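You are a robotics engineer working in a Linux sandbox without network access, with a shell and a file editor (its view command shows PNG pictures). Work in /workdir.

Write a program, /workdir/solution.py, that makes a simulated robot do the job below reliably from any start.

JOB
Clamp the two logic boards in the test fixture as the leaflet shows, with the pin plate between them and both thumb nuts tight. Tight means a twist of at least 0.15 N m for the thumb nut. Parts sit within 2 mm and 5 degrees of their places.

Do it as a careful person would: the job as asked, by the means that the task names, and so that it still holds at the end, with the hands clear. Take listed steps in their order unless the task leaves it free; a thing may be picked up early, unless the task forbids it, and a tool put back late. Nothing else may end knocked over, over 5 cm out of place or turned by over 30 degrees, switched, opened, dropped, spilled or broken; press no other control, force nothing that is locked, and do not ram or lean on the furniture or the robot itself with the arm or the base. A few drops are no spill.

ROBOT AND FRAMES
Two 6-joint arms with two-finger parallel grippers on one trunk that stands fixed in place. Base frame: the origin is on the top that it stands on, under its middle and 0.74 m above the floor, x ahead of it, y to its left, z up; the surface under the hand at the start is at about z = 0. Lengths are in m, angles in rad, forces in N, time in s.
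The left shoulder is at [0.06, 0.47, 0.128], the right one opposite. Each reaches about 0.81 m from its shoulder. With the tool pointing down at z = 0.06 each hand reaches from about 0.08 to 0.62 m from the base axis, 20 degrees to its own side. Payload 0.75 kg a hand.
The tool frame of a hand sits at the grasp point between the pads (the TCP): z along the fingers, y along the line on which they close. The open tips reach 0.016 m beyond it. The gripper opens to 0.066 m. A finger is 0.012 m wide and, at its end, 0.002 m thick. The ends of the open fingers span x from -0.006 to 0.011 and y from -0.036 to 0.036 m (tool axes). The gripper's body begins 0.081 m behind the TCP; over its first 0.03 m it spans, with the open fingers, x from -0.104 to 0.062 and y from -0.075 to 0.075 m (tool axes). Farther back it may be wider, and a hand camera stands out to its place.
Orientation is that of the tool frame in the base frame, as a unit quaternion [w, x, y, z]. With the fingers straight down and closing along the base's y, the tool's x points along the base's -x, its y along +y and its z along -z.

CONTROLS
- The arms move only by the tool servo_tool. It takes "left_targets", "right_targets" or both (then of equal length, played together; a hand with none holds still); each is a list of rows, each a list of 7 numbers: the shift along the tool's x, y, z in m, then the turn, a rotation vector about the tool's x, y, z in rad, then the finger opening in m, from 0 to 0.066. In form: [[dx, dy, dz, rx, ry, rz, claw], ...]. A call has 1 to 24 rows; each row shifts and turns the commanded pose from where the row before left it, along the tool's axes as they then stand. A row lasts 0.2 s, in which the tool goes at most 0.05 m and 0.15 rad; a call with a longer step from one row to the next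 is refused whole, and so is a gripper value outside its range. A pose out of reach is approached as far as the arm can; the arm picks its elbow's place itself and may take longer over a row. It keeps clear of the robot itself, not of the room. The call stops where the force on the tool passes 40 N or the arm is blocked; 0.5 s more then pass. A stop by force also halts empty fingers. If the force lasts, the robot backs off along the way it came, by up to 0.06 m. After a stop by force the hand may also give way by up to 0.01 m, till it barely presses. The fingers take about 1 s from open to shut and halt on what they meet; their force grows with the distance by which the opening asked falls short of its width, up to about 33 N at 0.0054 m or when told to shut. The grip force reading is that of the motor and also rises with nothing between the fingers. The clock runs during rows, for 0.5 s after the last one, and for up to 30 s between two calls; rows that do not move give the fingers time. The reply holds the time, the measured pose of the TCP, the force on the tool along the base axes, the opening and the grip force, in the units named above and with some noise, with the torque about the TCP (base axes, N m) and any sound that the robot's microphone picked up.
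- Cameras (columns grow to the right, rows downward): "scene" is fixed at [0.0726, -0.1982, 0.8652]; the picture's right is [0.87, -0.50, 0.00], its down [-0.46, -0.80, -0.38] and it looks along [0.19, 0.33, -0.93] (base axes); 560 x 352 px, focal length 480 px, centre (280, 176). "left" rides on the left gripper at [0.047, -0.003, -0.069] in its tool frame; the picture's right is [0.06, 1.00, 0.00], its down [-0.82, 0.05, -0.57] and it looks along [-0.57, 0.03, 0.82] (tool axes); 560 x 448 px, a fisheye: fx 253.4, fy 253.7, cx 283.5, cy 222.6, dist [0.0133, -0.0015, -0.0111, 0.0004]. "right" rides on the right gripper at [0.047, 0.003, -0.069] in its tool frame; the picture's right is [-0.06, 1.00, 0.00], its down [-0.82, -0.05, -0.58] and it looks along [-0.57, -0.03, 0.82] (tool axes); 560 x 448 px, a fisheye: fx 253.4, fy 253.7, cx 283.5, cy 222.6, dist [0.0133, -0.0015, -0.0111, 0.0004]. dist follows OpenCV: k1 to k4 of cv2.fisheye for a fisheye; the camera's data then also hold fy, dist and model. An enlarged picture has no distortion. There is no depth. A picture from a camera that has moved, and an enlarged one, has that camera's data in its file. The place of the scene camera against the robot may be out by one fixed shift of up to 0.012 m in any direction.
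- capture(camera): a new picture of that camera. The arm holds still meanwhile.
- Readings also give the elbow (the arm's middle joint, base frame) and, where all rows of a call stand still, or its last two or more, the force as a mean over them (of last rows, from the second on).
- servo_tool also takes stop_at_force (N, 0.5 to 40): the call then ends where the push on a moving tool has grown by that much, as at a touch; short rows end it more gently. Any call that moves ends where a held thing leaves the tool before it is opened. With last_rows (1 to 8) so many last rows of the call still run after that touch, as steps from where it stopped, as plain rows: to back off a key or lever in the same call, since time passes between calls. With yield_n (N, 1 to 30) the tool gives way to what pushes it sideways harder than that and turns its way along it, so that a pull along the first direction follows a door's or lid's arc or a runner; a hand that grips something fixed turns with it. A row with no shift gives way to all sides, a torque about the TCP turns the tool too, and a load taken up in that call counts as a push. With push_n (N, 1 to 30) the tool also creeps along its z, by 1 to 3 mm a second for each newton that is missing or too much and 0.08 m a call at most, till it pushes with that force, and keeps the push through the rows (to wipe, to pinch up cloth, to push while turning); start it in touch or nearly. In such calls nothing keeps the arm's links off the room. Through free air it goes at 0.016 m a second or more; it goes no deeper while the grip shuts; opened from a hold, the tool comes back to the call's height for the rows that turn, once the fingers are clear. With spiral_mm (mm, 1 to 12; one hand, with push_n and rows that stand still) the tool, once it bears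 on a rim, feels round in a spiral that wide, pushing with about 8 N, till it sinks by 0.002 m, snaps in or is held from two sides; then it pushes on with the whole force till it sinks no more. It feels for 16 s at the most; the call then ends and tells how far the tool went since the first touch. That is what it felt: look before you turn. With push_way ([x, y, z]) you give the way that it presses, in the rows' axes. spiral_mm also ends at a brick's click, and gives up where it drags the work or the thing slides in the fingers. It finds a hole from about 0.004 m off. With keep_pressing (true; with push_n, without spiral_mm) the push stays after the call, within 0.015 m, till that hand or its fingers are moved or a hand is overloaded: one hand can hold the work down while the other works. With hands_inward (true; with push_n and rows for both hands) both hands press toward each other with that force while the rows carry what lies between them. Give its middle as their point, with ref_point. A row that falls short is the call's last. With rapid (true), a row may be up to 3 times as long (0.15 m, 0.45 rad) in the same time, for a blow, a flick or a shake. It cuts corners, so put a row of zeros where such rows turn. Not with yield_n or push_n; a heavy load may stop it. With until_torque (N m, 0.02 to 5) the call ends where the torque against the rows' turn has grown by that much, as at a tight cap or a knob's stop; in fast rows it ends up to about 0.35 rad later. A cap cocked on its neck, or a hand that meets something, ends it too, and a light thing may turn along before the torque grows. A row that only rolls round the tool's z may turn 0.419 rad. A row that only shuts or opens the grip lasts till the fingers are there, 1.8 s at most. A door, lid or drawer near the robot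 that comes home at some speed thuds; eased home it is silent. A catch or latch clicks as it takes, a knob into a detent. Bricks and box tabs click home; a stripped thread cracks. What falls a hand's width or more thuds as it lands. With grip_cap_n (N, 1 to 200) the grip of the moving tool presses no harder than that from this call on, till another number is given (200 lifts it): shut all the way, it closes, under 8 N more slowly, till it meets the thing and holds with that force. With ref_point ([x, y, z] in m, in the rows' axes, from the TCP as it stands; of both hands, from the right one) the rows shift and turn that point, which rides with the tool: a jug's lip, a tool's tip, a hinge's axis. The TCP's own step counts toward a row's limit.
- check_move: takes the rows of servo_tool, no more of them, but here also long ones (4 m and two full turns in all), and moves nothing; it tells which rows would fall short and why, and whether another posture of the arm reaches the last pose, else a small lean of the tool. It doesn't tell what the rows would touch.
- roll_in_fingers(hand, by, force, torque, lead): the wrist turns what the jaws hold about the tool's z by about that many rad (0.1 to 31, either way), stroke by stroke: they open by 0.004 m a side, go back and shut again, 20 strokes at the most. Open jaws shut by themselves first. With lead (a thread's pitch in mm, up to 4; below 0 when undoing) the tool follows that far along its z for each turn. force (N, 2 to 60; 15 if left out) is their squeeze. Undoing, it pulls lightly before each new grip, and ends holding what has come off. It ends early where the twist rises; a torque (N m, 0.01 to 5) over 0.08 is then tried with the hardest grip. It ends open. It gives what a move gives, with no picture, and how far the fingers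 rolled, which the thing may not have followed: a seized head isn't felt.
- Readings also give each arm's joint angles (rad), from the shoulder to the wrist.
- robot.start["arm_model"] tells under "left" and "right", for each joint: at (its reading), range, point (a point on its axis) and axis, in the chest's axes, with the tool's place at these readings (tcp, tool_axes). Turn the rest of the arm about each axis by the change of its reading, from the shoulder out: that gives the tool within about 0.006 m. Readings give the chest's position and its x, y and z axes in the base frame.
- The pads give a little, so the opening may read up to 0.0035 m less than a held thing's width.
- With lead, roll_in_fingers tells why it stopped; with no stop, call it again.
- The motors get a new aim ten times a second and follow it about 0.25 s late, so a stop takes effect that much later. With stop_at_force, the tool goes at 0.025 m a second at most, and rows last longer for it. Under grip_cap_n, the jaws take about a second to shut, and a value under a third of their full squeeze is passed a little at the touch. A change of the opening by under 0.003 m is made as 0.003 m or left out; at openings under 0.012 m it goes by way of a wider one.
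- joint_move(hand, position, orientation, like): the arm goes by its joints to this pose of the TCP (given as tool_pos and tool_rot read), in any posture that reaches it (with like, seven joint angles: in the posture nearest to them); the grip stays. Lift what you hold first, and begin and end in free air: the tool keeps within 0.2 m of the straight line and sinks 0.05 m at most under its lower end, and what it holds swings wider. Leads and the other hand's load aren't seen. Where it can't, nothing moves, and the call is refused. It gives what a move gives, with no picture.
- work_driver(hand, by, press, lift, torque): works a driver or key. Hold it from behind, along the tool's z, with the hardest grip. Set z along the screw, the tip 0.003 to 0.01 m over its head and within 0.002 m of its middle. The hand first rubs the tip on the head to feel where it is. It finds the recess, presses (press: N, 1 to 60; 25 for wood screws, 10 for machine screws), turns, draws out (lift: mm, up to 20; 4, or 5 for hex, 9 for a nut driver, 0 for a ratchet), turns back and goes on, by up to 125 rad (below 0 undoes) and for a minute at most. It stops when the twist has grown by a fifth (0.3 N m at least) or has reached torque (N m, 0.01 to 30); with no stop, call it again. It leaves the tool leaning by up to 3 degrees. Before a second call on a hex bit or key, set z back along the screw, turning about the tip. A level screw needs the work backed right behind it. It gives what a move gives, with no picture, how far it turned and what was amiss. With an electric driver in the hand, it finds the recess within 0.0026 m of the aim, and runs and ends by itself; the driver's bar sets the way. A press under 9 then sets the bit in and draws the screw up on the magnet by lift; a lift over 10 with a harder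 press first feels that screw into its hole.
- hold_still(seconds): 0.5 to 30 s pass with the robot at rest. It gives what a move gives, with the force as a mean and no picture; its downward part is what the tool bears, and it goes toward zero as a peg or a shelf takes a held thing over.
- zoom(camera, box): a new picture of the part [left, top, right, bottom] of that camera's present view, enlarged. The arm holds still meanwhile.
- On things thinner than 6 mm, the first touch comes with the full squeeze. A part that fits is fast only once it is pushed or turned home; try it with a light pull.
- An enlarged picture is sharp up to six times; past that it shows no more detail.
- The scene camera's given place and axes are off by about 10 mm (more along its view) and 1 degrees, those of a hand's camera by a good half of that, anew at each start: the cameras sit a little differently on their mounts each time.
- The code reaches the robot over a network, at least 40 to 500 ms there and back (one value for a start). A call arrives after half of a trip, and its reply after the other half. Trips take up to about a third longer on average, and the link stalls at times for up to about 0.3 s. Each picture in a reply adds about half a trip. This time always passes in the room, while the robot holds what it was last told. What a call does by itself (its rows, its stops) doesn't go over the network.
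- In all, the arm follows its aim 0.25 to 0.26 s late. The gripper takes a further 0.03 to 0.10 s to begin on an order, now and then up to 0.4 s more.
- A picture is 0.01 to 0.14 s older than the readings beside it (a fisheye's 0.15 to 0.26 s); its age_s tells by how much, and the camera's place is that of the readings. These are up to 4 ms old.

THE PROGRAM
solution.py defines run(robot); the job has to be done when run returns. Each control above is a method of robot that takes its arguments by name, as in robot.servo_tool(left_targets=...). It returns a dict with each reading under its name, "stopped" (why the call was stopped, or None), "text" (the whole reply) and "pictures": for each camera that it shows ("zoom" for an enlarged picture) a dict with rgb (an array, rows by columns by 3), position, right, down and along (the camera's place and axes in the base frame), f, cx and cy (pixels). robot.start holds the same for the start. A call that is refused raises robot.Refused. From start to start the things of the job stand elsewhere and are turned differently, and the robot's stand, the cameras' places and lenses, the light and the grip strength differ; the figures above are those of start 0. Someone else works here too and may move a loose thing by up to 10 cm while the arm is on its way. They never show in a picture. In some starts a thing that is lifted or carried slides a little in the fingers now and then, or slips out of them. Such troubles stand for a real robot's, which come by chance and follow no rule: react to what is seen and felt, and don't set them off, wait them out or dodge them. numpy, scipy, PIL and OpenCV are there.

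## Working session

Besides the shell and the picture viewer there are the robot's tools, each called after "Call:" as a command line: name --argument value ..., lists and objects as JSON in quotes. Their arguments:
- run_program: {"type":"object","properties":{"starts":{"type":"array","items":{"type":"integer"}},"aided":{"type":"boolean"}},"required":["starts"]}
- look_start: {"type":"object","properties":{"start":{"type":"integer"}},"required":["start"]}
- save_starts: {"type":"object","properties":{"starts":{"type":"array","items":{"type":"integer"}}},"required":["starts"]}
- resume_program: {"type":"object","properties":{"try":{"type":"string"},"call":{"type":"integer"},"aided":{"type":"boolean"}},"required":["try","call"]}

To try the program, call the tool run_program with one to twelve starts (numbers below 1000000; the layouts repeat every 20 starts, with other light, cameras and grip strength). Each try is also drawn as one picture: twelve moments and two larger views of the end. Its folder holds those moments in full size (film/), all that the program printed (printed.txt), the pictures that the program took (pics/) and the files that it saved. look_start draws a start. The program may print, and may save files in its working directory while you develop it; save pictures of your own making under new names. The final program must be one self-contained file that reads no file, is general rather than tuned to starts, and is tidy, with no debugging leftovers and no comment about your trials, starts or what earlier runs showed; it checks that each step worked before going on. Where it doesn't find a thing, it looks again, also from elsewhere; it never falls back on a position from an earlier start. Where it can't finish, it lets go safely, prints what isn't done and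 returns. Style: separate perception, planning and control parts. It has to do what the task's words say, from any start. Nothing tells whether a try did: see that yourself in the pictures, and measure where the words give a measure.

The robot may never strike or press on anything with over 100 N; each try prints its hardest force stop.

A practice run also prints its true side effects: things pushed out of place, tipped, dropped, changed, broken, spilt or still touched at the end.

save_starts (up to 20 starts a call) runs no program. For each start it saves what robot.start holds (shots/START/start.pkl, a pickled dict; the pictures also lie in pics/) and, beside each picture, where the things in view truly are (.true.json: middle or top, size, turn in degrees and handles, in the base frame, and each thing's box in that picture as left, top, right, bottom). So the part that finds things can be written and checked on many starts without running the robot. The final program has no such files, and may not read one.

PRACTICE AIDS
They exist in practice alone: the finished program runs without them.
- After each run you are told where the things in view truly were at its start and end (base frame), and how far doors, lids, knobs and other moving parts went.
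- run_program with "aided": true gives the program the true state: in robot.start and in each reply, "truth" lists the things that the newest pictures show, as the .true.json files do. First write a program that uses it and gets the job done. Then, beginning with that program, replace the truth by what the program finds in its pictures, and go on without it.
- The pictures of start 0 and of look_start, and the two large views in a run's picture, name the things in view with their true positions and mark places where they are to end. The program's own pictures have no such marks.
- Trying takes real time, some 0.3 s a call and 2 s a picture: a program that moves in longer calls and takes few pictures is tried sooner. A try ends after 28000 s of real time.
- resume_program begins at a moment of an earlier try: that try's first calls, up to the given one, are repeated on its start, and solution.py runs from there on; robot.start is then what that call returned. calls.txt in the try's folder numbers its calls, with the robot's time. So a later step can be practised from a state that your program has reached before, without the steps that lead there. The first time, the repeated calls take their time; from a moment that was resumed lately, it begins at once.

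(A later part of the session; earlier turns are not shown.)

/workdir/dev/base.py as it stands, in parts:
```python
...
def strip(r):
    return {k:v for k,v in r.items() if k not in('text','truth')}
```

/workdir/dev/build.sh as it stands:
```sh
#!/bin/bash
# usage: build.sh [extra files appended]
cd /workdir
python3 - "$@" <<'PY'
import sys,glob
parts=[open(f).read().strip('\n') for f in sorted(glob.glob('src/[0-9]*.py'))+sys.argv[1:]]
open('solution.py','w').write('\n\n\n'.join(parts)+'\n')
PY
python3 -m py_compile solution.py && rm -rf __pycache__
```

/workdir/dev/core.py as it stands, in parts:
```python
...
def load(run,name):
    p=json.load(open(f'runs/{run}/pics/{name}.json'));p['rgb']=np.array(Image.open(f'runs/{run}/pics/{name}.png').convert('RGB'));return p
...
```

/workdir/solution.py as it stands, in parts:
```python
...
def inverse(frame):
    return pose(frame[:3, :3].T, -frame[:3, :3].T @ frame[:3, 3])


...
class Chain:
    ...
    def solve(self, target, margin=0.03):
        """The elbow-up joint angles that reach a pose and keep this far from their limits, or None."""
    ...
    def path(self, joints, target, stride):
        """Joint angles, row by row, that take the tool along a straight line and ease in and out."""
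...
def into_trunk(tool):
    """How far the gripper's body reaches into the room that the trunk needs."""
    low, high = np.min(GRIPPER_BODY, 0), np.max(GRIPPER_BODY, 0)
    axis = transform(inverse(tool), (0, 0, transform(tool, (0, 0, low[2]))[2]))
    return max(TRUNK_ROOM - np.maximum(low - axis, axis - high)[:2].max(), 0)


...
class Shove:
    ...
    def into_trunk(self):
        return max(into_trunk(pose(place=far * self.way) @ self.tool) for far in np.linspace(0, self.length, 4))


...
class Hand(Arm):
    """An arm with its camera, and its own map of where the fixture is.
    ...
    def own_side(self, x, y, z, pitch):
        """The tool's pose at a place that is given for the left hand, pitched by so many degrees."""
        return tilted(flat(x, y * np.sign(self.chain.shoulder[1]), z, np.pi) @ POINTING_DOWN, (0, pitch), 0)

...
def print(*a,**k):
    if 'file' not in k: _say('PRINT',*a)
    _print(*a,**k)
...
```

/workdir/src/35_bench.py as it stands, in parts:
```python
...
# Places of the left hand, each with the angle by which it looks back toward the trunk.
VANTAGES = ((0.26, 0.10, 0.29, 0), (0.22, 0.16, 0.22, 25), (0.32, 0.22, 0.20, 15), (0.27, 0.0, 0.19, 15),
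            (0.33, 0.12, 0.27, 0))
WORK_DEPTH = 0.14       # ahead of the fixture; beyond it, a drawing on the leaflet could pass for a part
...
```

View /workdir/pics/a.png

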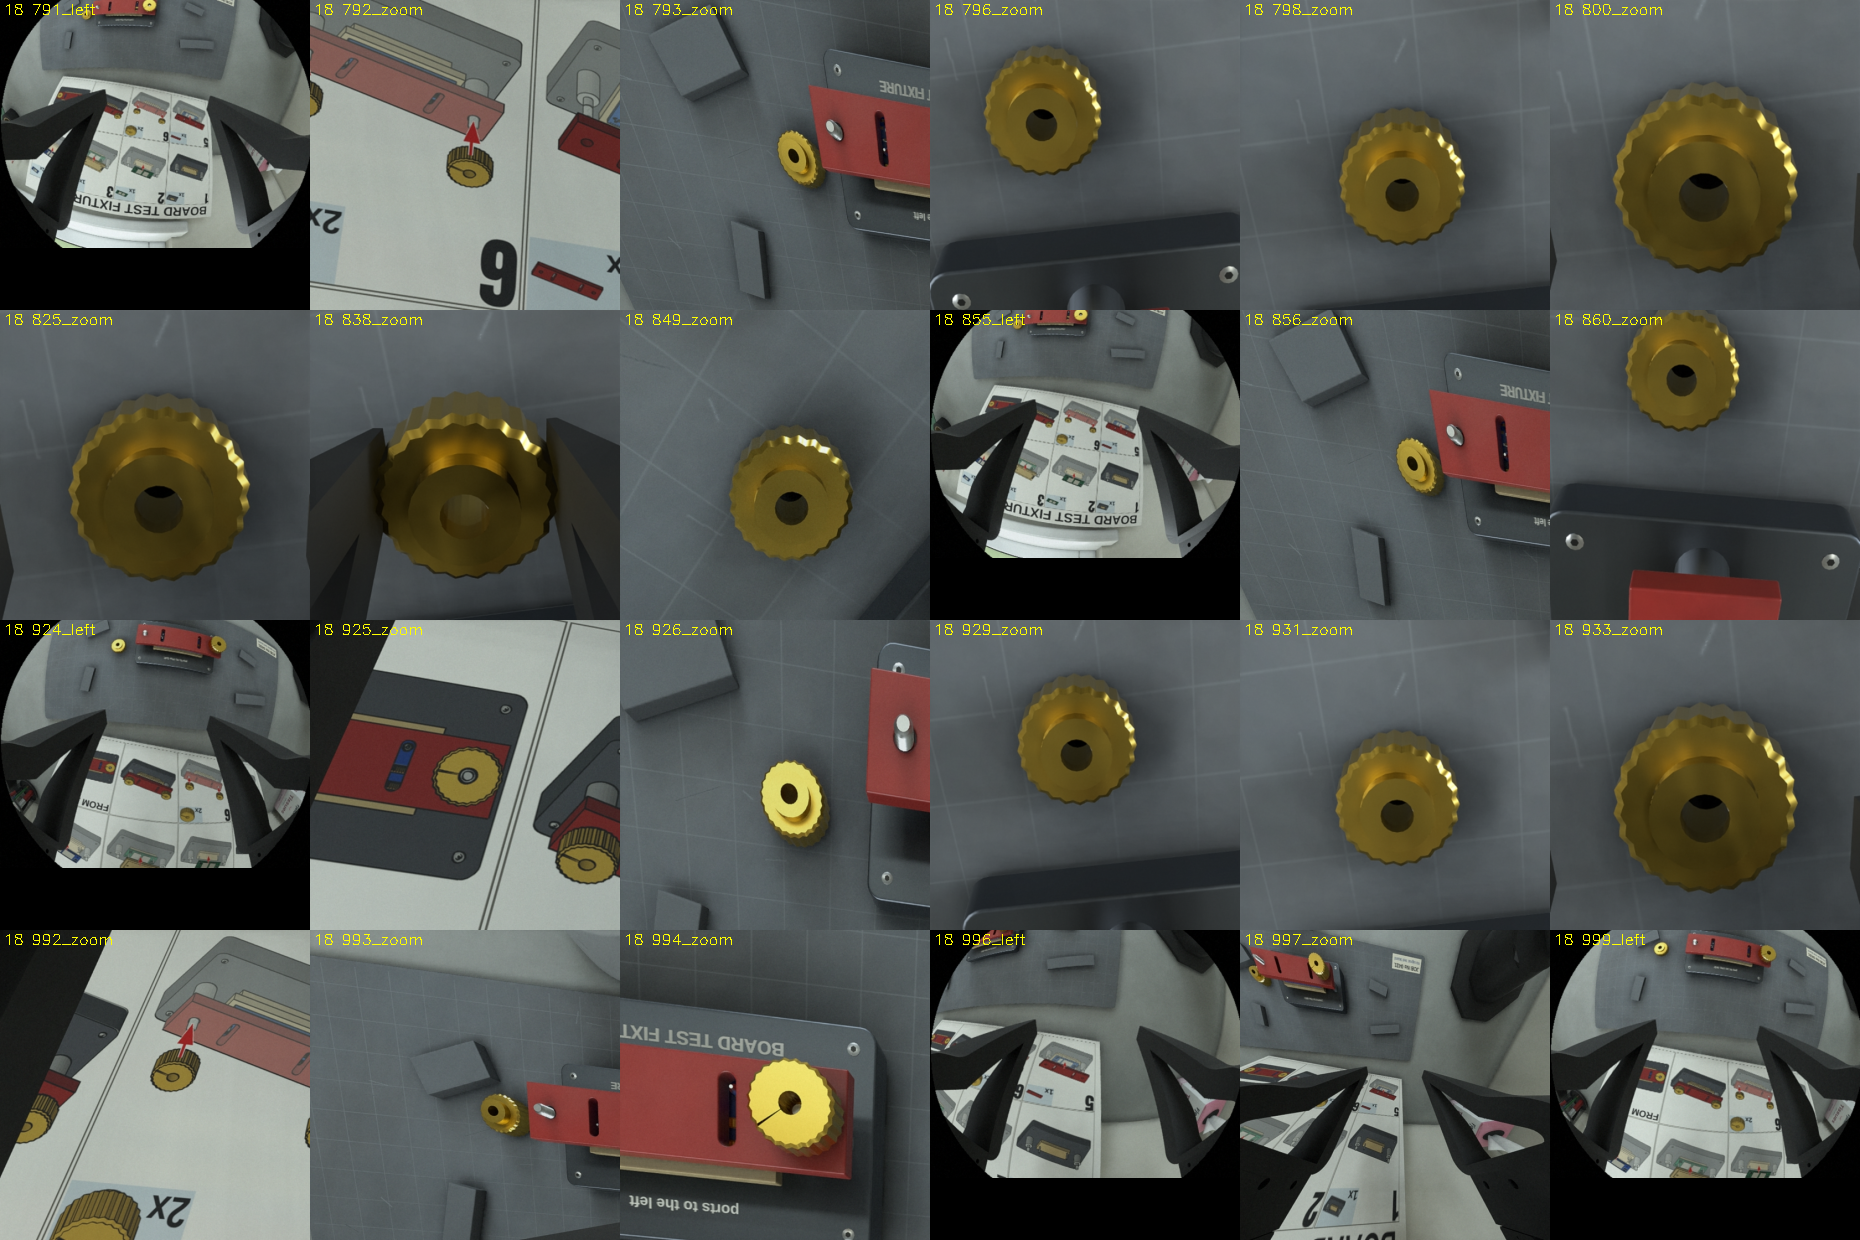

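```bash
cd /workdir && cat src/10_perception.py
```

```text
# ======================================================================================
# Perception: pictures, and fitting the edges of a known shape to them
# ======================================================================================

GREY = np.ones(3) / 3
TINTS = {'green': (-0.6, 1.0, -0.4), 'blue': (-0.7, -0.3, 1.0), 'beige': (0.7, 0.3, -1.0),
         'red': (1.0, -0.8, -0.2), 'brass': (0.05, 0.85, -0.85)}


def colour_gain(rgb):
    """Gains that make the picture's many grey things grey and their middle brightness 110."""
    pixels = rgb[::3, ::3].reshape(-1, 3).astype(float)
    pixels = pixels[(pixels.min(1) > 45) & (pixels.max(1) < 235)]
    return np.median(pixels.mean(1)[:, None] / pixels, 0) * 110 / np.median(pixels)


def sample(image, pixels):
    pixels = np.clip(pixels, -1e4, 1e4).astype(np.float32)
    return cv2.remap(image, pixels[..., 0], pixels[..., 1], cv2.INTER_CUBIC,
                     borderMode=cv2.BORDER_REPLICATE)


class View:
    """One picture with its lens."""

    def __init__(self, picture, gain):
        self.rgb = (picture['rgb'] * gain).astype(np.float32)
        self.size = np.array(self.rgb.shape[1::-1])
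        self.focal = np.array([picture['f'], picture.get('fy', picture['f'])])
        self.centre = np.array([picture['cx'], picture['cy']]) - 0.5
        self.fisheye = picture['dist'] if picture.get('model') == 'fisheye' else None
        axes = np.column_stack([picture['right'], picture['down'], picture['along']])
        self.given = pose(Rotation.from_matrix(axes).as_matrix(), picture['position'])
        self.hidden = np.zeros(self.rgb.shape[:2], np.uint8)
        self._channels = {}

    def project(self, points):
        if self.fisheye is None:
            return points[..., :2] / np.maximum(points[..., 2:], 1e-4) * self.focal + self.centre
        radius = np.hypot(points[..., 0], points[..., 1]) + 1e-12
        angle = np.arctan2(radius, points[..., 2])
        bent = angle * (1 + sum(k * angle ** (2 * i + 2) for i, k in enumerate(self.fisheye)))
        return points[..., :2] * (bent / radius)[..., None] * self.focal + self.centre

    def box_round(self, points):
        """The square within the picture that comes nearest to holding these points."""
        pixels = np.clip(self.project(points), 0, self.size)
        low, high = pixels.min(0), pixels.max(0)
        half = np.clip((high - low).max() / 2, 40, self.size.min() / 2)
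        middle = np.clip((low + high) / 2, half, self.size - half)
        return [int(value) for value in (*(middle - half), *(middle + half))]

    def channel(self, weights):
        key = tuple(weights)
        if key not in self._channels:
            self._channels[key] = cv2.GaussianBlur(self.rgb @ np.float32(weights), (0, 0), 0.8)
        return self._channels[key]

    def hide(self, points, below=255):
        """Marks the convex hull of these points (camera frame) as hiding all below a height (mm)."""
        hull = cv2.convexHull(np.clip(self.project(points), -3000, 3000).astype(np.int32))
        self.hidden = np.maximum(self.hidden, cv2.fillConvexPoly(np.zeros_like(self.hidden), hull, int(below)))

    def shows(self, pixels, heights=0):
        inside = ((pixels > 3) & (pixels < self.size - 4)).all(-1)
        if self.fisheye is not None:
            inside &= np.linalg.norm((pixels - self.centre) / self.focal, axis=-1) < 1.06
        column, row = np.moveaxis(np.clip(pixels, 0, self.size - 1).astype(int), -1, 0)
        return inside & (self.hidden[row, column] <= np.maximum(heights, 0))

    def unwarp(self, image, plane, xs, ys):
        """The image laid onto the z = 0 plane of a frame (rows along y), and where that is seen."""
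        x, y = np.meshgrid(xs, ys)
        pixels = self.project(transform(plane, np.dstack([x, y, 0 * x])))
        return sample(image, pixels), self.shows(pixels)


# An edge is an array of samples, each a point, the edge's direction there and its outward
# direction. Shapes are drawn in mm.

def line(start, end, outward, count):
    start, end = np.array(start, float), np.array(end, float)
    share = ((np.arange(count) + 0.5) / count)[:, None]
    along = (end - start) / np.linalg.norm(end - start)
    return np.stack([start + share * (end - start), np.tile(along, (count, 1)),
                     np.tile(outward, (count, 1))], 1)


def rectangle(x0, x1, half, z, spacing=2.0):
    nx, ny = (max(3, int(length / spacing)) for length in (x1 - x0, 2 * half))
    return np.vstack([line((x0 + 1, y, z), (x1 - 1, y, z), (0, np.sign(y), 0), nx) for y in (-half, half)]
                     + [line((x, 1 - half, z), (x, half - 1, z), (side, 0, 0), ny)
                        for x, side in ((x0, -1), (x1, 1))])


def circle(x, y, z, radius, count=16):
    angle = np.arange(count) * 2 * np.pi / count
    outward = np.column_stack([np.cos(angle), np.sin(angle), 0 * angle])
    return np.stack([(x, y, z) + radius * outward, outward[:, [1, 0, 2]] * (-1, 1, 0), outward], 1)


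def flanks(x, y, z0, z1, radius, eye, count):
    """The two outlines of an upright cylinder."""
    towards = eye[:2] - (x, y)
    middle = np.arctan2(towards[1], towards[0])
    spread = np.arccos(min(radius / np.hypot(*towards), 1))
    sides = [np.array([np.cos(a), np.sin(a), 0]) for a in (middle - spread, middle + spread)]
    return np.vstack([line((x, y, z0) + radius * s, (x, y, z1) + radius * s, s, count) for s in sides])


def faces(edge, eye):
    """Which samples have their outward side turned to the eye."""
    return ((eye - edge[:, 0]) * edge[:, 2]).sum(1) > 0


def outline(edge, eye, foot):
    """The outline of an upright wall: its foot where it faces the eye, else its top."""
    edge = edge.copy()
    edge[faces(edge, eye), 0, 2] = foot
    return edge


def inner_rim(edge, eye):
    """The part of a hole's rim behind which the hole's wall is not seen."""
    return edge[faces(edge, eye)]


@dataclass
class Matches:
    """Model points, the pixels where they were found and the direction in which that counts."""
    points: np.ndarray
    pixels: np.ndarray
    normals: np.ndarray
    sought: int

    @staticmethod
    def join(groups):
        groups = [Matches(np.zeros((0, 3)), np.zeros((0, 2)), np.zeros((0, 2)), 0)] + list(groups)
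        return Matches(*(np.vstack([getattr(g, name) for g in groups])
                         for name in ('points', 'pixels', 'normals')), sum(g.sought for g in groups))

    def residuals(self, view, frame):
        return ((view.project(transform(frame, self.points)) - self.pixels) * self.normals).sum(1)


def match_edge(view, frame, edge, weights, sign, reach):
    """Looks across each sample for a step in a colour channel (sign 1: it falls outward, 0: any)."""
    points = edge[:, 0] * MM
    pixels = view.project(transform(frame, points))
    seen = view.shows(pixels, edge[:, 0, 2])
    if not seen.any():
        return Matches.join([])
    edge, points, pixels = edge[seen], points[seen], pixels[seen]
    along, outward = (view.project(transform(frame, points + 1e-4 * edge[:, k])) - pixels for k in (1, 2))
    along /= np.linalg.norm(along, axis=1)[:, None] + 1e-12
    normals = along[:, ::-1] * (1, -1)
    normals *= np.where((normals * outward).sum(1) < 0, -1, 1)[:, None]
    offsets = np.arange(-reach - 1, reach + 1.01, 0.5)
    across = pixels[:, None] + offsets[:, None] * normals[:, None]
    profile = sum(sample(view.channel(weights), across + k * along[:, None]) for k in (-1, 0, 1)) / 3
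    step = profile[:, :-2] - profile[:, 2:]
    step, offsets = (step * sign if sign else np.abs(step)), offsets[1:-1]
    best = 1 + np.argmax((step * (1 - 0.4 * (offsets / reach) ** 2))[:, 1:-1], 1)
    before, peak, after = (step[np.arange(len(best)), best + k] for k in (-1, 0, 1))
    shift = 0.25 * (before - after) / np.minimum(before - 2 * peak + after, -1e-6)
    found = (peak > 2.5) & (np.abs(shift) < 0.75)
    pixels = pixels + normals * (offsets[best] + shift)[:, None]
    return Matches(points[found], pixels[found], normals[found], len(points))


def best_shift(view, frame, groups, xs, ys, zs):
    """The pose, shifted by one of these steps (mm), in which a shape's edges show the most contrast."""
    shifts = np.stack(np.meshgrid(xs, ys, zs), -1).reshape(-1, 1, 3)
    score = np.zeros(len(shifts))
    for edge, weights, sign in groups:
        edge = edge[::len(edge) // 60 + 1]
        outside, inside = (view.project(transform(frame, (edge[:, 0] + k * edge[:, 2] + shifts) * MM))
                           for k in (0.7, -0.7))
        step = sample(view.channel(weights), inside) - sample(view.channel(weights), outside)
        step = step * sign if sign else np.abs(step)
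        score += (np.clip(step, -10, 25) * (view.shows(outside) & view.shows(inside))).sum(1)
    return frame @ pose(place=shifts[np.argmax(score), 0] * MM)


def spread(shift, tilt, yaw=5 * DEG):
    """How far a pose may be out along and about its three axes."""
    return np.array([shift, shift, shift, tilt, tilt, yaw])


def solve_pose(view, frame, matches, tolerance, prior, slack):
    """The pose that best explains the matches, held loosely to a prior one."""
    for _ in range(4):
        residuals = matches.residuals(view, frame)
        jacobian = np.column_stack([(matches.residuals(view, frame @ nudge(1e-6 * axis)) - residuals) / 1e-6
                                    for axis in np.eye(6)])
        pull, step = difference(frame, prior), np.zeros(6)
        for _ in range(4):
            weight = 1 / (1 + ((residuals + jacobian @ step) / tolerance) ** 2) ** 2 / tolerance ** 2
            step = np.linalg.solve((jacobian.T * weight) @ jacobian + np.diag(slack ** -2.0),
                                   pull / slack ** 2 - jacobian.T @ (weight * residuals))
        frame = frame @ nudge(step)
    return frame


@dataclass
class Fit:
    frame: np.ndarray       # the thing in the camera's frame
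    support: int            # samples that lie on an edge
    in_view: int

    @property
    def share(self):
        return self.support / max(self.in_view, 1)

    def beats(self, other):
        return other is None or self.support * self.share > other.support * other.share

    def holds(self, support=60):
        return self.support >= support and self.share > 0.6


def fit_shape(view, shape, guess, reach, slack=(20 * MM, 8 * DEG), rough=0.0, landmarks=None):
    """Pulls a shape onto a picture, from a guess that may be `reach` out.

    shape(eye) lists (edge, channel weights, sign). `rough` is how uneven the true edges are.
    """
    frame, slack = guess, spread(*slack)
    scale = view.focal[0] / max(guess[2, 3], 0.04)
    finest = max(2.5, 3 * rough * scale)
    reaches = [max(reach * scale, finest)]
    while reaches[-1] > finest:
        reaches.append(max(finest, 0.6 * reaches[-1]))
    for pixels in reaches + [finest]:
        eye = inverse(frame)[:3, 3] / MM
        groups = [match_edge(view, frame, *group, np.ceil(pixels)) for group in shape(eye)]
        matches = Matches.join(groups + ([landmarks] if landmarks else []))
        frame = solve_pose(view, frame, matches, 0.3 * pixels, guess, slack)
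    support = int((np.abs(matches.residuals(view, frame)) < 0.4 * finest).sum())
    return Fit(frame, support, matches.sought)


# --------------------------------------------------------------------------------------
# The fingers, which tell where a hand's camera really sits
# --------------------------------------------------------------------------------------

TIP_REACH = 15.1 * MM       # from the TCP to the fingers' ends
TIP_MIDDLE = 3.9 * MM       # the middle of their ends along the tool's x


def finger_corners(opening, side):
    """Front and back corner of a finger's end, and points up its outer and its back edge (mm)."""
    corners = np.array([(8.85, 0, 15.0), (-0.97, 0, 15.1), (8.85, 2.2, 15.0),
                        (12.8, 10.06, -4), (-13.7, 3.55, -20)])
    return (corners + (0, opening / MM / 2, 0)) * (1, side, 1)


def finger_edges(opening):
    edges = []
    for side in (-1, 1):
        front, back, outer, up_outer, up_back = finger_corners(opening, side)
        for start, end, outward in ((front, back, (0, -side, 0)), (outer, up_outer, (1, 0, 1)),
                                    (back, up_back, (0, -side, 0))):
            edges.append(line(start + 0.1 * (end - start), end + 0.1 * (start - end), outward, 18))
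    return np.vstack(edges)


def find_tool(view, guess, opening):
    """The tool's frame as its own camera sees it, from the outline of the fingers."""
    groups, steps = [(finger_edges(opening), GREY, -1)], np.arange(-14, 14.1)
    view.hidden[:] = 0
    return fit_shape(view, lambda eye: groups, best_shift(view, guess, groups, steps, steps, 1.5 * steps),
                     1.5 * MM, slack=(5 * MM, 0.25 * DEG, 0.25 * DEG))


def hide_fingers(view, tool, opening):
    for side in (-1, 1):
        front, back, outer, up_outer, up_back = finger_corners(opening - 2 * MM, side)
        corners = [front + (1, 0, 1), back, outer + (1, 0, 1), up_back, 2 * up_back - back,
                   outer + 2.6 * (up_outer - outer) + (1, 0, 0), up_back + (0, side * 60, -20)]
        view.hide(transform(tool, np.array(corners) * MM))


# --------------------------------------------------------------------------------------
# The loose parts
# --------------------------------------------------------------------------------------

PINS = ((-27, -8), (27, 3))
STUD_X = 52


def board_shape(tint, shields):
    colour = np.array(TINTS[tint])

    def shape(eye):
        holes = np.vstack([inner_rim(circle(x, y, 2.2, 1.85, 20), eye) for x, y in PINS])
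        ports = np.vstack([line((-31, y, 3.3), (-24, y, 3.3), (0, side, 0), 7)
                           for y, side in ((0, -1), (3.5, 1), (7, -1), (10.5, 1))])
        return [(outline(rectangle(-34, 34, 15, 2.4), eye, 0.4), colour + 0.25 * GREY, 1),
                (ports, (1, -0.2, -0.8), 1),
                (np.vstack([rectangle(*span, 11, 3.55) for span in shields]), 0.6 * GREY - colour, 1),
                (holes, colour + 0.25 * GREY, -1)]
    return shape


def plate_shape(eye):
    colour = np.array(TINTS['beige']) + 0.3 * GREY
    return [(outline(rectangle(-38, 38, 19, 5.9), eye, 0.2), colour, 1),
            (rectangle(-37, -34, 9, 6.1, 1.0), GREY, -1),
            (np.vstack([circle(x, y, 5.9, 1.83) for x, y in PINS]), colour, -1)]


def bar_shape(eye):
    colour = np.array(TINTS['red'])
    cuts = [circle(x, 0, 7.9, 3.6, 24) for x in (-STUD_X, STUD_X)]
    cuts += [line((x + side * 2.7, -8, 7.9), (x + side * 2.7, 8, 7.9), (side, 0, 0), 10)
             for x in (-27, 27) for side in (-1, 1)]
    return [(outline(rectangle(-64, 64, 16, 7.9), eye, 0.2), colour, 1),
            (inner_rim(np.vstack(cuts), eye), colour, -1)]


def nut_shape(eye):
    top, low = circle(0, 0, 15.05, 12.65, 96), circle(0, 0, 4.8, 12.65, 96)
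    rim = np.vstack([top[~faces(top, eye)], low[faces(low, eye)]])
    if np.hypot(*eye[:2]) > 0.25 * eye[2]:
        rim = np.vstack([rim, flanks(0, 0, 6, 14, 12.93, eye, 12)])
    return [(rim, TINTS['brass'], 1), (circle(0, 0, 16, 3.32, 48), (0.1, 0.9, 0), -1)]


@dataclass(frozen=True)
class Part:
    name: str
    tint: str
    shape: object
    size: tuple             # length, width and height
    turns: int              # in how many ways round it looks the same; 0 for a round thing
    seat: float             # height of its underside in the fixture
    guide_top: float        # height of the tips of the pins or studs that take it
    ledge: float            # height of what lies under the fingers there
    grip_height: float      # height of the fingers' ends over its underside
    rough: float = 0.0


DECK, PLATE_TOP, PIN_TOP, BAR_TOP, STUD_TOP = np.array([20.35, 37.8, 46.8, 49.6, 57.6]) * MM
GREEN = Part('green logic board', 'green', board_shape('green', ((-20, -2), (2, 20))),
             (68 * MM, 30 * MM, 3.6 * MM), 1, 28.0 * MM, PIN_TOP, DECK, -4.0 * MM)
PLATE = Part('pin plate', 'beige', plate_shape,
             (76 * MM, 38 * MM, 6 * MM), 1, 31.8 * MM, PIN_TOP, DECK, -3.5 * MM)
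BLUE = Part('blue logic board', 'blue', board_shape('blue', ((-20, 8), (11, 20))),
            (68 * MM, 30 * MM, 3.6 * MM), 1, 37.8 * MM, PIN_TOP, PLATE_TOP, -2.5 * MM)
BAR = Part('pressure bar', 'red', bar_shape,
           (128 * MM, 32 * MM, 8 * MM), 2, 41.6 * MM, STUD_TOP, PLATE_TOP, -1.5 * MM)
NUT = Part('thumb nut', 'brass', nut_shape,
           (26 * MM, 26 * MM, 16 * MM), 0, BAR_TOP, STUD_TOP, BAR_TOP, 3.5 * MM, rough=0.3 * MM)
BLOCK = Part("fixture's block", 'beige', None, (62 * MM, 24 * MM, 28 * MM), 2, 0, 0, 0, 0)


@dataclass(eq=False)
class Thing:
    part: Part
    frame: np.ndarray


def hull(part, margin=0.0):
    """The corners of a prism round a part."""
    length, width, height = part.size
    corners = list(product((-1, 1), repeat=2)) if part.turns else circle(0, 0, 0, 1.02)[:, 0, :2]
    return np.array([(x * (length / 2 + margin), y * (width / 2 + margin), z)
                     for x, y in corners for z in (0, height)])


def pad_for(part):
    """The pad on which a flat part is laid out."""
    return replace(part, name='pad', size=(0.65 * part.size[0], 0.65 * part.size[1], 8 * MM))


def middle_of(part, frame):
    return transform(frame, (0, 0, part.size[2] / 2))


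def facing(part, frame, like):
    """Of the poses in which a part looks the same, the one that is turned most like another."""
    turn = wrap(yaw_of(like) - yaw_of(frame))
    return frame @ flat(yaw=turn - wrap(turn, 2 * np.pi / part.turns) if part.turns else turn)


def colour_masks(rgb, tint):
    """Where a colour shows, allowing for glare on metal and for beige that the light bleaches."""
    red, green, blue = np.moveaxis(np.maximum(rgb, 1), -1, 0)
    yellow = (red < 1.55 * green) & (red > 0.93 * green)
    if tint == 'red':
        return [(red > 1.5 * green) & (green < 1.35 * blue) & (red - green > 25)]
    if tint == 'beige':
        yellow &= green < 1.8 * blue
        return [yellow & (green > 1.1 * blue) & (green > 85) & (red - blue > 25),
                yellow & (green > 1.02 * blue) & (green > 140)]
    mask = {'green': (green > 1.2 * red) & (green > 1.1 * blue) & (green - red > 12),
            'blue': (blue > 1.22 * red) & (blue > 1.12 * green) & (blue - red > 18),
            'brass': yellow & (green > 1.65 * blue) & (green - blue > 18)}[tint]
    glare = rgb.min(2) > 1.55 * np.median(green[green > 1] if green.max() > 1 else green)
    return [mask | glare & (cv2.dilate(mask.astype(np.uint8), np.ones((13, 13))) > 0), mask]


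def spot(view, ground, part, extent, on_edge=False):
    """Level poses, in the frame `ground`, of the patches that have the part's colour and size.

    A part that stands on edge may show as a mere strip.
    """
    length, width, height = part.size
    cell, gaps = 1.0 * MM, 7 if part.tint in ('green', 'blue') else 3
    xs, ys = (np.arange(low, high, cell) for low, high in extent)
    rgb, seen = view.unwarp(view.rgb, ground @ flat(z=0.8 * height), xs, ys)
    patches = []
    for mask in colour_masks(rgb * seen[..., None], part.tint):
        mask = cv2.morphologyEx(mask.astype(np.uint8), cv2.MORPH_CLOSE, np.ones((gaps, gaps)))
        for contour in cv2.findContours(mask, cv2.RETR_EXTERNAL, cv2.CHAIN_APPROX_SIMPLE)[0]:
            (column, row), sides, angle = cv2.minAreaRect(contour)
            long, short = (max(sides) + 1) * cell, (min(sides) + 1) * cell
            misfit = max(abs(np.log(long / length)), np.log(short / width), 0 if on_edge else np.log(width / short))
            if misfit < 0.45:
                yaw = wrap((angle + 90 * (sides[0] < sides[1])) * DEG, np.pi)
                patches.append((misfit, flat(xs[0] + column * cell, ys[0] + row * cell, 0, yaw)))
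    found = []
    for _, frame in sorted(patches, key=lambda patch: patch[0]):
        if all(apart(frame, other) > width / 2 for other in found):
            found.append(frame)
    return found


def fit_part(view, part, guesses):
    """The best fit from these guesses, each tried as it is, then shifted, then also tilted."""
    best, steps = None, np.arange(-10, 10.1)
    for trial, tilt in enumerate([(0, 0), (0, 0), (22, 0), (-22, 0), (0, 22), (0, -22)]):
        for guess in guesses:
            frame = tilted(guess, tilt, part.size[2])
            if trial:
                frame = best_shift(view, frame, part.shape(inverse(frame)[:3, 3] / MM), steps, steps, (0, -4, 4))
            fit = fit_shape(view, part.shape, frame, (5 if trial else 2.5) * MM, rough=part.rough)
            best = fit if fit.beats(best) else best
        if best.holds() and best.share > 0.8:
            break
    return best


def find_part(view, part, guess):
    """A part near a level guess. It may lie higher, tilted or end for end."""
    patches = spot(view, guess, part, ((-0.09, 0.09), (-0.09, 0.09)))
    if not patches:
        return None
    patch = guess @ min(patches, key=lambda frame: np.hypot(*frame[:2, 3]))
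    eye_height = inverse(patch)[2, 3]
    guesses = [pose(patch[:3, :3], patch[:3, 3] * (1 - rise / eye_height)) for rise in (0, 35 * MM)]
    fit = fit_part(view, part, guesses)
    if part.turns == 1:
        turned = fit_part(view, part, [fit.frame @ flat(yaw=np.pi)])
        fit = turned if turned.beats(fit) else fit
    return fit if fit.holds() else None


# --------------------------------------------------------------------------------------
# The fixture
# --------------------------------------------------------------------------------------

def block_shape(eye):
    return [(outline(rectangle(-31.05, 31.05, 12.1, 27.85), eye, 20.2), TINTS['beige'], 1)]


def fixture_shape(covered):
    """The fixture's edges that stay in sight with these parts on it."""
    def shape(eye):
        screws = [(x, y) for x in (-58, 58) for y in (-32, 32)]
        groups = [(np.vstack([circle(x, y, 20.4, 2.24, 12) for x, y in screws]), GREY, 1),
                  (np.vstack([circle(x, y, 20.7, 0.8, 6) for x, y in screws]), GREY, -1)]
        if not covered:
            groups += block_shape(eye)
        if BAR not in covered:
            groups.append((np.vstack([circle(x, 0, 41.6, 7.03, 32) for x in (-STUD_X, STUD_X)]), GREY, 0))
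        return groups + [(np.vstack([circle(x, 0, 57.6, 2.02, 16) for x in (-STUD_X, STUD_X)]), GREY, 0)]
    return shape


class Lettering:
    """The lettering on the fixture's deck, learnt from one picture and found again in others."""
    CELL = 0.2 * MM
    XS, YS = np.arange(-50, 50, 0.2) * MM, np.arange(-42, 42, 0.2) * MM
    HALF = (25, 18)

    def __init__(self, view, frame):
        image, seen = self._deck(view, frame)
        self.patches = []
        for y, span in ((-29, 30), (27, 15)):
            for x in range(-span, span + 1, 5):
                column, row = np.searchsorted(self.XS, x * MM), np.searchsorted(self.YS, y * MM)
                window = self._window(column, row, 0)
                if seen[window].all() and image[window].std() > 6:
                    self.patches.append((column, row, image[window]))

    @classmethod
    def _deck(cls, view, frame):
        image, seen = view.unwarp(view.channel(GREY), frame @ flat(z=DECK), cls.XS, cls.YS)
        return cv2.GaussianBlur(image, (0, 0), 1.2), seen

    @classmethod
    def _window(cls, column, row, margin):
        wide, high = cls.HALF[0] + margin, cls.HALF[1] + margin
        return slice(row - high, row + high + 1), slice(column - wide, column + wide + 1)

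    @classmethod
    def reads_forward(cls, view, frame):
        """Whether the longer line lies at -y, as it does when the frame is the right way round."""
        image, _ = cls._deck(view, frame)
        ends = (np.abs(cls.XS) > 22 * MM) & (np.abs(cls.XS) < 33 * MM)
        near, far = (np.median(image[np.abs(cls.YS - y) < 2 * MM][:, ends].std(1)) for y in (-29 * MM, 29 * MM))
        return near > far

    def match(self, view, frame, reach):
        image, seen = self._deck(view, frame)
        margin = int(1.5 * reach / self.CELL)
        points, targets, sought = [], [], 0
        for column, row, patch in self.patches:
            lines = np.flatnonzero(seen[self._window(column, row, 0)].all(1))
            if len(lines) < 0.6 * len(patch):
                continue
            sought += 1
            around = image[self._window(column, row, margin)][lines[0]:lines[-1] + 1 + 2 * margin]
            score = cv2.matchTemplate(around, patch[lines[0]:lines[-1] + 1], cv2.TM_CCOEFF_NORMED)
            j, i = np.unravel_index(np.argmax(score), score.shape)
            if score[j, i] < 0.7 or min(i, j) == 0 or max(i, j) == 2 * margin:
                continue
            shift = [k - margin + 0.5 * (a - c) / min(a - 2 * b + c, -1e-9)
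                     for k, (a, b, c) in ((i, score[j, i - 1:i + 2]), (j, score[j - 1:j + 2, i]))]
            points.append((self.XS[column], self.YS[row], DECK))
            targets.append(np.add(points[-1], np.r_[shift, 0] * self.CELL))
        points, targets = np.reshape(points, (-1, 3)), np.reshape(targets, (-1, 3))
        pixels = view.project(transform(frame, targets))
        copies = 4
        return Matches(np.repeat(points, copies, 0), np.repeat(pixels, copies, 0),
                       np.tile(np.eye(2), (len(points) * copies // 2, 1)), sought * copies)


def acquire_fixture(view, guess):
    """The bare fixture, from a rough pose that may be tilted and the wrong way round."""
    best, shape, steps = None, fixture_shape(()), np.arange(-3, 3.1, 0.5)
    for tilt in sorted(product((0, -3.5, 3.5, -7, 7), repeat=2), key=np.linalg.norm)[:21]:
        frame = fit_shape(view, block_shape, tilted(guess, tilt, DECK), 5 * MM, (30 * MM, 0.4 * DEG)).frame
        frame = best_shift(view, frame, shape(inverse(frame)[:3, 3] / MM), steps, steps, 3 * steps)
        fit = fit_shape(view, shape, frame, 2 * MM)
        if best is None or fit.share > best.share:
            best = fit
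        if best.share > 0.85:
            break
    turn = 0 if Lettering.reads_forward(view, best.frame) else np.pi
    return fit_shape(view, shape, best.frame @ flat(yaw=turn), 1 * MM)


def topmost(placed):
    """The flat part that lies uppermost in the fixture, or None."""
    return next((thing.part for thing in placed[::-1] if thing.part.turns), None)


def track_fixture(view, lettering, guess, placed, tilt):
    """The fixture with these things on it, from a pose that is right to some millimetres and about this tilt."""
    shape, top = fixture_shape([thing.part for thing in placed]), topmost(placed)
    eye = inverse(guess)[:3, 3] / MM
    groups = shape(eye)
    if top is not None:
        seat = np.array([(0, 0, top.seat / MM), (0, 0, 0), (0, 0, 0)])
        groups += [(edge + seat, *look) for edge, *look in top.shape(eye - seat[0])]
    hidden, best, steps = view.hidden, None, np.arange(-9, 9.1)
    for yaw, rise in product((0, 1.5, -1.5), (0, 3, -3)):
        view.hidden = hidden
        frame = best_shift(view, guess @ flat(z=rise * MM, yaw=yaw * DEG), groups, steps, steps, 0)
        for thing in placed:
            height = thing.frame[2, 3] + thing.part.size[2]
            view.hide(transform(frame @ thing.frame, hull(thing.part, 1 * MM)), height / MM)
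        for reach in (2.5 * MM, 1.2 * MM):
            fit = fit_shape(view, shape, frame, reach, (6 * MM, tilt), landmarks=lettering.match(view, frame, reach))
            frame = fit.frame
        best = fit if fit.beats(best) else best
        if best.holds(25) and best.share > 0.85:
            break
    return best
```

```bash
cd /workdir && python3 - <<'E'
import glob,re,collections,os
n=0;c=collections.Counter();rows=[]
for d in sorted(glob.glob('runs/0*')):
    k=int(d[5:8])
    if k<20 or not os.path.exists(d+'/printed.txt'): continue
    t=open(d+'/printed.txt').read()
    s=open(d+'/solution.py').read()
    if 'INJECT' in s or 'development:' in s: continue
    n+=1
    ls=[l for l in t.split('\n') if l.strip() and not l.startswith('Done')]
    if ls: rows.append((d[5:],'Done' in t,[l[:70] for l in ls[:4]]))
print(n)
for r in rows: print(r)
E
```

```text
108
('023_start11', False, ['pressure bar: lost sight of the fixture', 'pressure bar: lost sight of the fixture', 'pressure bar: lost sight of the fixture', 'pressure bar: lost sight of the fixture'])
('023_start7', True, ['thumb nut: the right arm stopped in row 1 (right hand): the held thing'])
('024_start11', True, ['thumb nut: lost sight of the thumb nut'])
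('024_start13', False, ['thumb nut: lost sight of the thumb nut', 'thumb nut: lost sight of the fixture', 'thumb nut: lost sight of the fixture', 'thumb nut: lost sight of the fixture'])
('024_start16', True, ['thumb nut: lost sight of the thumb nut'])
('024_start17', False, ['pin plate: lost sight of the fixture', 'pin plate: lost sight of the fixture', 'pin plate: lost sight of the fixture', 'pin plate: lost sight of the fixture'])
('027_start2', True, ['pressure bar: the left arm stopped in row 5 (left hand): the held thin', 'pressure bar: it sits badly in the fingers', 'pressure bar: the left arm stopped in row 1 (left hand): the held thin', 'thumb nut: it does not come tight'])
('027_start80', True, ['green logic board: the left arm stopped in row 6 (left hand): the held'])
('027_start81', True, ['thumb nut: lost sight of the thumb nut'])
('028_start105', True, ['thumb nut: it sits badly in the fingers', 'thumb nut: the right arm stopped in row 1 (right hand): the held thing'])
('028_start106', True, ['thumb nut: lost sight of the thumb nut'])
('028_start109', True, ['thumb nut: lost sight of the thumb nut'])
('028_start111', True, ['thumb nut: lost sight of the thumb nut'])
('028_start114', True, ['pressure bar: the left arm stopped in row 7 (left hand): the held thin', 'pressure bar: the left arm stopped in row 7 (left hand): the held thin', 'thumb nut: lost sight of the thumb nut'])
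('028_start115', True, ['thumb nut: the right arm stopped in row 7 (right hand): the held thing'])
('032_start213', True, ['pressure bar: the left arm stopped in row 6 (left hand): the held thin', 'thumb nut: lost sight of the thumb nut'])
('032_start219', True, ['green logic board: lost sight of the fixture', 'green logic board: lost sight of the fixture'])
('032_start230', True, ['thumb nut: lost sight of the thumb nut'])
('033_start305', True, ['green logic board: it slipped out of the fingers', 'blue logic board: the right arm stopped in row 1 (right hand): the hel'])
('033_start308', True, ['thumb nut: it does not come tight'])
('033_start312', True, ['thumb nut: lost sight of the thumb nut'])
('033_start340', True, ['blue logic board: the right arm stopped in row 21 (right hand): the he', 'pressure bar: the left arm stopped in row 6 (left hand): the held thin'])
('033_start362', True, ['pin plate: the right arm stopped in row 7 (right hand): the held thing'])
('034_start10016', True, ['thumb nut: lost sight of the thumb nut'])
('034_start11017', True, ['blue logic board: the right arm stopped in row 6 (right hand): the hel'])
('034_start2003', False, ['pressure bar: the left arm stopped in row 7 (left hand): the held thin', 'pressure bar: lost sight of the pressure bar', 'pressure bar: there was no room for the fingers', 'pressure bar: there was no room for the fingers'])
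('034_start4007', True, ['blue logic board: the right arm stopped in row 7 (right hand): the hel', 'pressure bar: the left arm stopped in row 7 (left hand): the held thin'])
('035_start2003', True, ['pressure bar: the left arm stopped in row 6 (left hand): the held thin'])
('043_start17006', True, ['blue logic board: the right arm stopped in row 15 (right hand): the he', 'thumb nut: the right arm stopped in row 7 (right hand): the held thing'])
('043_start20013', True, ['blue logic board: the right arm stopped in row 15 (right hand): the he', 'blue logic board: there was no room for the fingers'])
('043_start24019', True, ['thumb nut: something is in the way'])
('044_start29010', True, ['thumb nut: lost sight of the thumb nut'])
('044_start30012', True, ['green logic board: the left arm stopped in row 6 (left hand): the held'])
('044_start31014', True, ['green logic board: the left arm stopped in row 3 (left hand): the held'])
('044_start33003', True, ['thumb nut: lost sight of the thumb nut'])
('044_start36013', True, ['pressure bar: the left arm stopped in row 7 (left hand): the held thin', 'pressure bar: the left arm stopped in row 7 (left hand): the held thin'])
('045_start43002', True, ['pressure bar: the left arm stopped in row 7 (left hand): the held thin'])
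('045_start44004', True, ['green logic board: lost sight of the fixture'])
('045_start45005', True, ['green logic board: lost sight of the fixture', 'blue logic board: the right arm stopped in row 6 (right hand): the hel', 'pressure bar: the left arm stopped in row 6 (left hand): the held thin'])
('045_start48011', True, ['thumb nut: the left arm stopped in row 6 (left hand): the held thing l'])
('045_start49013', True, ['blue logic board: the right arm stopped in row 17 (right hand): the he'])
('045_start50014', True, ['green logic board: a pose is out of reach'])
('045_start52018', True, ['thumb nut: lost sight of the thumb nut'])
('046_start42001', False, ['map offset mm [-9.5  4.6  6.6] own pad in part frame [array([-2.8, -6.'])
('046_start44004', False, ['map offset mm [ 3.4 -0.8 -0.8] own pad in part frame [array([-3.2, 12.'])
('046_start45005', False, ['map offset mm [-7.1  8.3 -3.1] own pad in part frame [array([ -1.1, -1'])
('046_start50014', False, ['map offset mm [ 4.6  5.5 -0.5] own pad in part frame [array([-9.3, 14.'])
```

```bash
cd /workdir && python3 - <<'E'
p='src/35_bench.py'
s=open(p).read()
s=s.replace("""VANTAGES = ((0.26, 0.10, 0.29, 0), (0.22, 0.16, 0.22, 25), (0.32, 0.22, 0.20, 15), (0.27, 0.0, 0.19, 15),
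            (0.33, 0.12, 0.27, 0))""","""VANTAGES = ((0.26, 0.10, 0.29, 0), (0.22, 0.16, 0.22, 25), (0.32, 0.22, 0.20, 15), (0.27, 0.0, 0.19, 15),
            (0.33, 0.12, 0.27, 0), (0.13, 0.12, 0.20, 10))""")
open(p,'w').write(s)
E
dev/build.sh && cat dev/firstplan.py | head -30; ls shots | head -50; python3 - <<'E'
import pickle,sys,glob,numpy as np
sys.path.insert(0,'/workdir')
import solution as S
class R: pass
for f in sorted(glob.glob('/workdir/shots/*/start.pkl'))[:40]:
    r=R(); r.start=pickle.load(open(f,'rb'))
    out=[]
    for side in ('left','right'):
        h=S.Hand(r,side)
        t=h.own_side(*S.VANTAGES[-1]); q=h.chain.solve(t,0.12)
        prev=h.chain.solve(h.own_side(*S.VANTAGES[-2]))
        try: n=len(h.chain.path(prev,t,0.025))
        except Exception as e: n=str(e)
        out.append((None if q is None else np.round(q,2).tolist(), n, round(S.into_trunk(t),3), np.round((t@S.inverse(h.mount))[:3,3],3).tolist()))
    if f.split('/')[-2] in('0','2','7') or any(o[0] is None for o in out): print(f.split('/')[-2],out)
E
```

```text
import sys,pickle,json,importlib.util,numpy as np
spec=importlib.util.spec_from_file_location('s',sys.argv[1]);S=importlib.util.module_from_spec(spec);sys.modules['s']=S;spec.loader.exec_module(S)
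class R: pass
seen=set()
for s in range(20):
    r=R();r.start=pickle.load(open(f'shots/{s}/start.pkl','rb'))
    th={}
    for cam in ('scene','left','right'):
        for t in json.load(open(f'shots/{s}/pics/000_{cam}.true.json'))['things']: th[t['name']]=t
    if 'test fixture' not in th: continue
    c=th['test fixture']['centre']; key=tuple(float(v) for v in np.round(c[:2],3))
    if key in seen: continue
    seen.add(key)
    hands=[S.Hand(r,x) for x in ('right','left')]
    for h in hands: h.fixture=S.flat(c[0],c[1],0.006,-np.pi/2)
    T=[S.Thing(p,S.flat(c[0]+dx,c[1]+dy,0.014,a*S.DEG)) for p,dx,dy,a in ((S.GREEN,-.02,.15,-104),(S.PLATE,-.033,-.145,-69),(S.BLUE,.067,-.15,-12),(S.BAR,.065,.17,-81))]
    pads=[S.Thing(S.pad_for(t.part),t.frame) for t in T] if hasattr(S,'pad_for') else []
    out=[]
    for i,t in enumerate(T):
        p=S.choose_plan(hands,[t],[S.flat()],T[i:]+pads,[])
        g=p.grip; tip=S.transform(g,(S.TIP_MIDDLE,0,S.TIP_REACH))
        out.append(f"{p.hand.side[0]} yaw{S.yaw_of(g)/S.DEG:4.0f} x{tip[0]*1e3:4.0f} pitch{np.arcsin(g[0,2])/S.DEG:4.0f}")
    print(key,' | '.join(out))
    if len(sys.argv)>2 and key==(0.205,0.025):
        t=T[0];h=hands[1]
        for grip,goal,cost in S.ways_to_place(h,t.part,[S.flat()]):
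            p=S.Plan(h,t,grip,goal);start=S.gripped_as(t.part,t.frame)
            cr=S.crowding(start@grip,S.clear_opening(t.part),h.fixture,T[1:]+pads)
            tools=[start@grip,h.fixture@S.raised(goal,t.part.seat)@grip]
            tools+=[S.raised(x,h.ground+S.TRAVEL_HEIGHT-x[2,3]) for x in tools]
0
1
10
11
12
13
14
15
16
17
18
19
2
20
21
22
23
24
25
26
27
28
29
3
30
31
32
33
34
35
36
37
38
39
4
40
41
42
43
44
45
46
47
48
49
5
50
51
52
53
0 [([1.28, 0.02, 1.65, 0.17, 1.52, 1.27], 9, 0, [0.096, 0.117, 0.276]), ([1.28, 0.02, 1.65, 0.17, 1.52, 1.27], 9, 0, [0.097, -0.117, 0.276])]
2 [([1.28, 0.02, 1.65, 0.17, 1.52, 1.27], 9, 0, [0.096, 0.117, 0.277]), ([1.28, 0.02, 1.65, 0.17, 1.52, 1.27], 9, 0, [0.096, -0.119, 0.275])]
```

```bash
cd /workdir && dev/build.sh dev/debug.py dev/place.py
```

```text
(no output)
```

Call:
run_program --starts '[2]'

```text
start 2: the program ran to its end; ended at 2629 s after 2173 calls; force stops 0; side effects: none; picture: runs/050_start2/film.png
truly, at the start (base frame, m): green logic board middle [0.135, 0.125, 0.016], turned -104.0 degrees; pin plate middle [0.122, -0.17, 0.017], turned -69.0 degrees; blue logic board middle [0.222, -0.175, 0.016], turned -12.0 degrees; pressure bar middle [0.22, 0.145, 0.018], turned -81.0 degrees; thumb nut middle [0.256, -0.006, 0.014], turned 159.0 degrees; thumb nut middle [0.25, -0.06, 0.014], turned 90.0 degrees; test fixture leaflet middle [0.44, -0.031, 0.133], turned -92.0 degrees; grey job board middle [0.18, -0.025, 0.007], turned -90.0 degrees; test fixture middle [0.155, -0.025, 0.035], turned -90.0 degrees; pencil middle [0.503, -0.419, 0.089], turned -29.0 degrees; marker pen middle [0.533, -0.418, 0.072], turned 17.0 degrees; pen middle [0.506, -0.45, 0.075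], turned 29.0 degrees; pen middle [0.555, -0.421, 0.075], turned -152.0 degrees; pen pot middle [0.531, -0.435, 0.049], turned -90.0 degrees; pencil middle [0.558, -0.45, 0.089], turned 150.0 degrees; pen middle [0.529, -0.463, 0.075], turned 91.0 degrees
truly, at the end (base frame, m): pin plate middle [0.154, -0.025, 0.041], turned -90.0 degrees; blue logic board middle [0.154, -0.025, 0.045], turned -90.0 degrees; pressure bar middle [0.155, -0.026, 0.052], turned -90.0 degrees; thumb nut middle [0.155, 0.027, 0.063], turned -62.0 degrees; thumb nut middle [0.138, -0.146, 0.019], turned -78.0 degrees; pencil middle [0.503, -0.419, 0.089], turned -29.0 degrees; pen middle [0.506, -0.45, 0.075], turned 29.0 degrees; marker pen middle [0.533, -0.418, 0.072], turned 17.0 degrees; pen middle [0.529, -0.463, 0.075], turned 91.0 degrees; pen middle [0.555, -0.421, 0.075], turned -152.0 degrees; pencil middle [0.558, -0.45, 0.089], turned 150.0 degrees; tissue box middle [0.5, 0.505, 0.085], turned -82.0 degrees; pen pot middle [0.531, -0.435, 0.049], turned -90.0 degrees; test fixture leaflet middle [0.44, -0.031, 0.133], turned -92.0 degrees; duct tape middle [0.5, -0.56, 0.024], turned -90.0 degrees; grey job board middle [0.18, -0.025, 0.007], turned -90.0 degrees
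green logic board: INJECTED at -80 -25 70
green logic board: it was leaning on the fixture
green logic board: there was no room for the fingers
pin plate: INJECTED at 45 24 0
blue logic board: INJECTED at 20 -42 5
blue logic board: it was leaning on the fixture
blue logic board: it was leaning on the fixture
blue logic board: it was leaning on the fixture
blue logic board: it was leaning on the fixture
blue logic board: it was leaning on the fixture
blue logic board: there was no room for the fingers
pressure bar: INJECTED at -83 0 90
pressure bar: there was no room for the fingers
thumb nut: INJECTED at 80 0 0
thumb nut: the thumb nut is nowhere to be seen
thumb nut: the thumb nut is nowhere to be seen
thumb nut: the thumb nut is nowhere to be seen
thumb nut: the thumb nut is nowhere to be seen
thumb nut: the thumb nut is nowhere to be seen
thumb nut: the thumb nut is nowhere to be seen
thumb nut: the thumb nut is nowhere to be seen
thumb nut: the thumb nut is nowhere to be seen
thumb nut: the thumb nut is nowhere to be seen
thumb nut: the thumb nut is nowhere to be seen
thumb nut: the thumb nut is nowhere to be seen
thumb nut: the thumb nut is nowhere to be seen
Gave up: the thumb nut would not go on. Not done: thumb nut
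```

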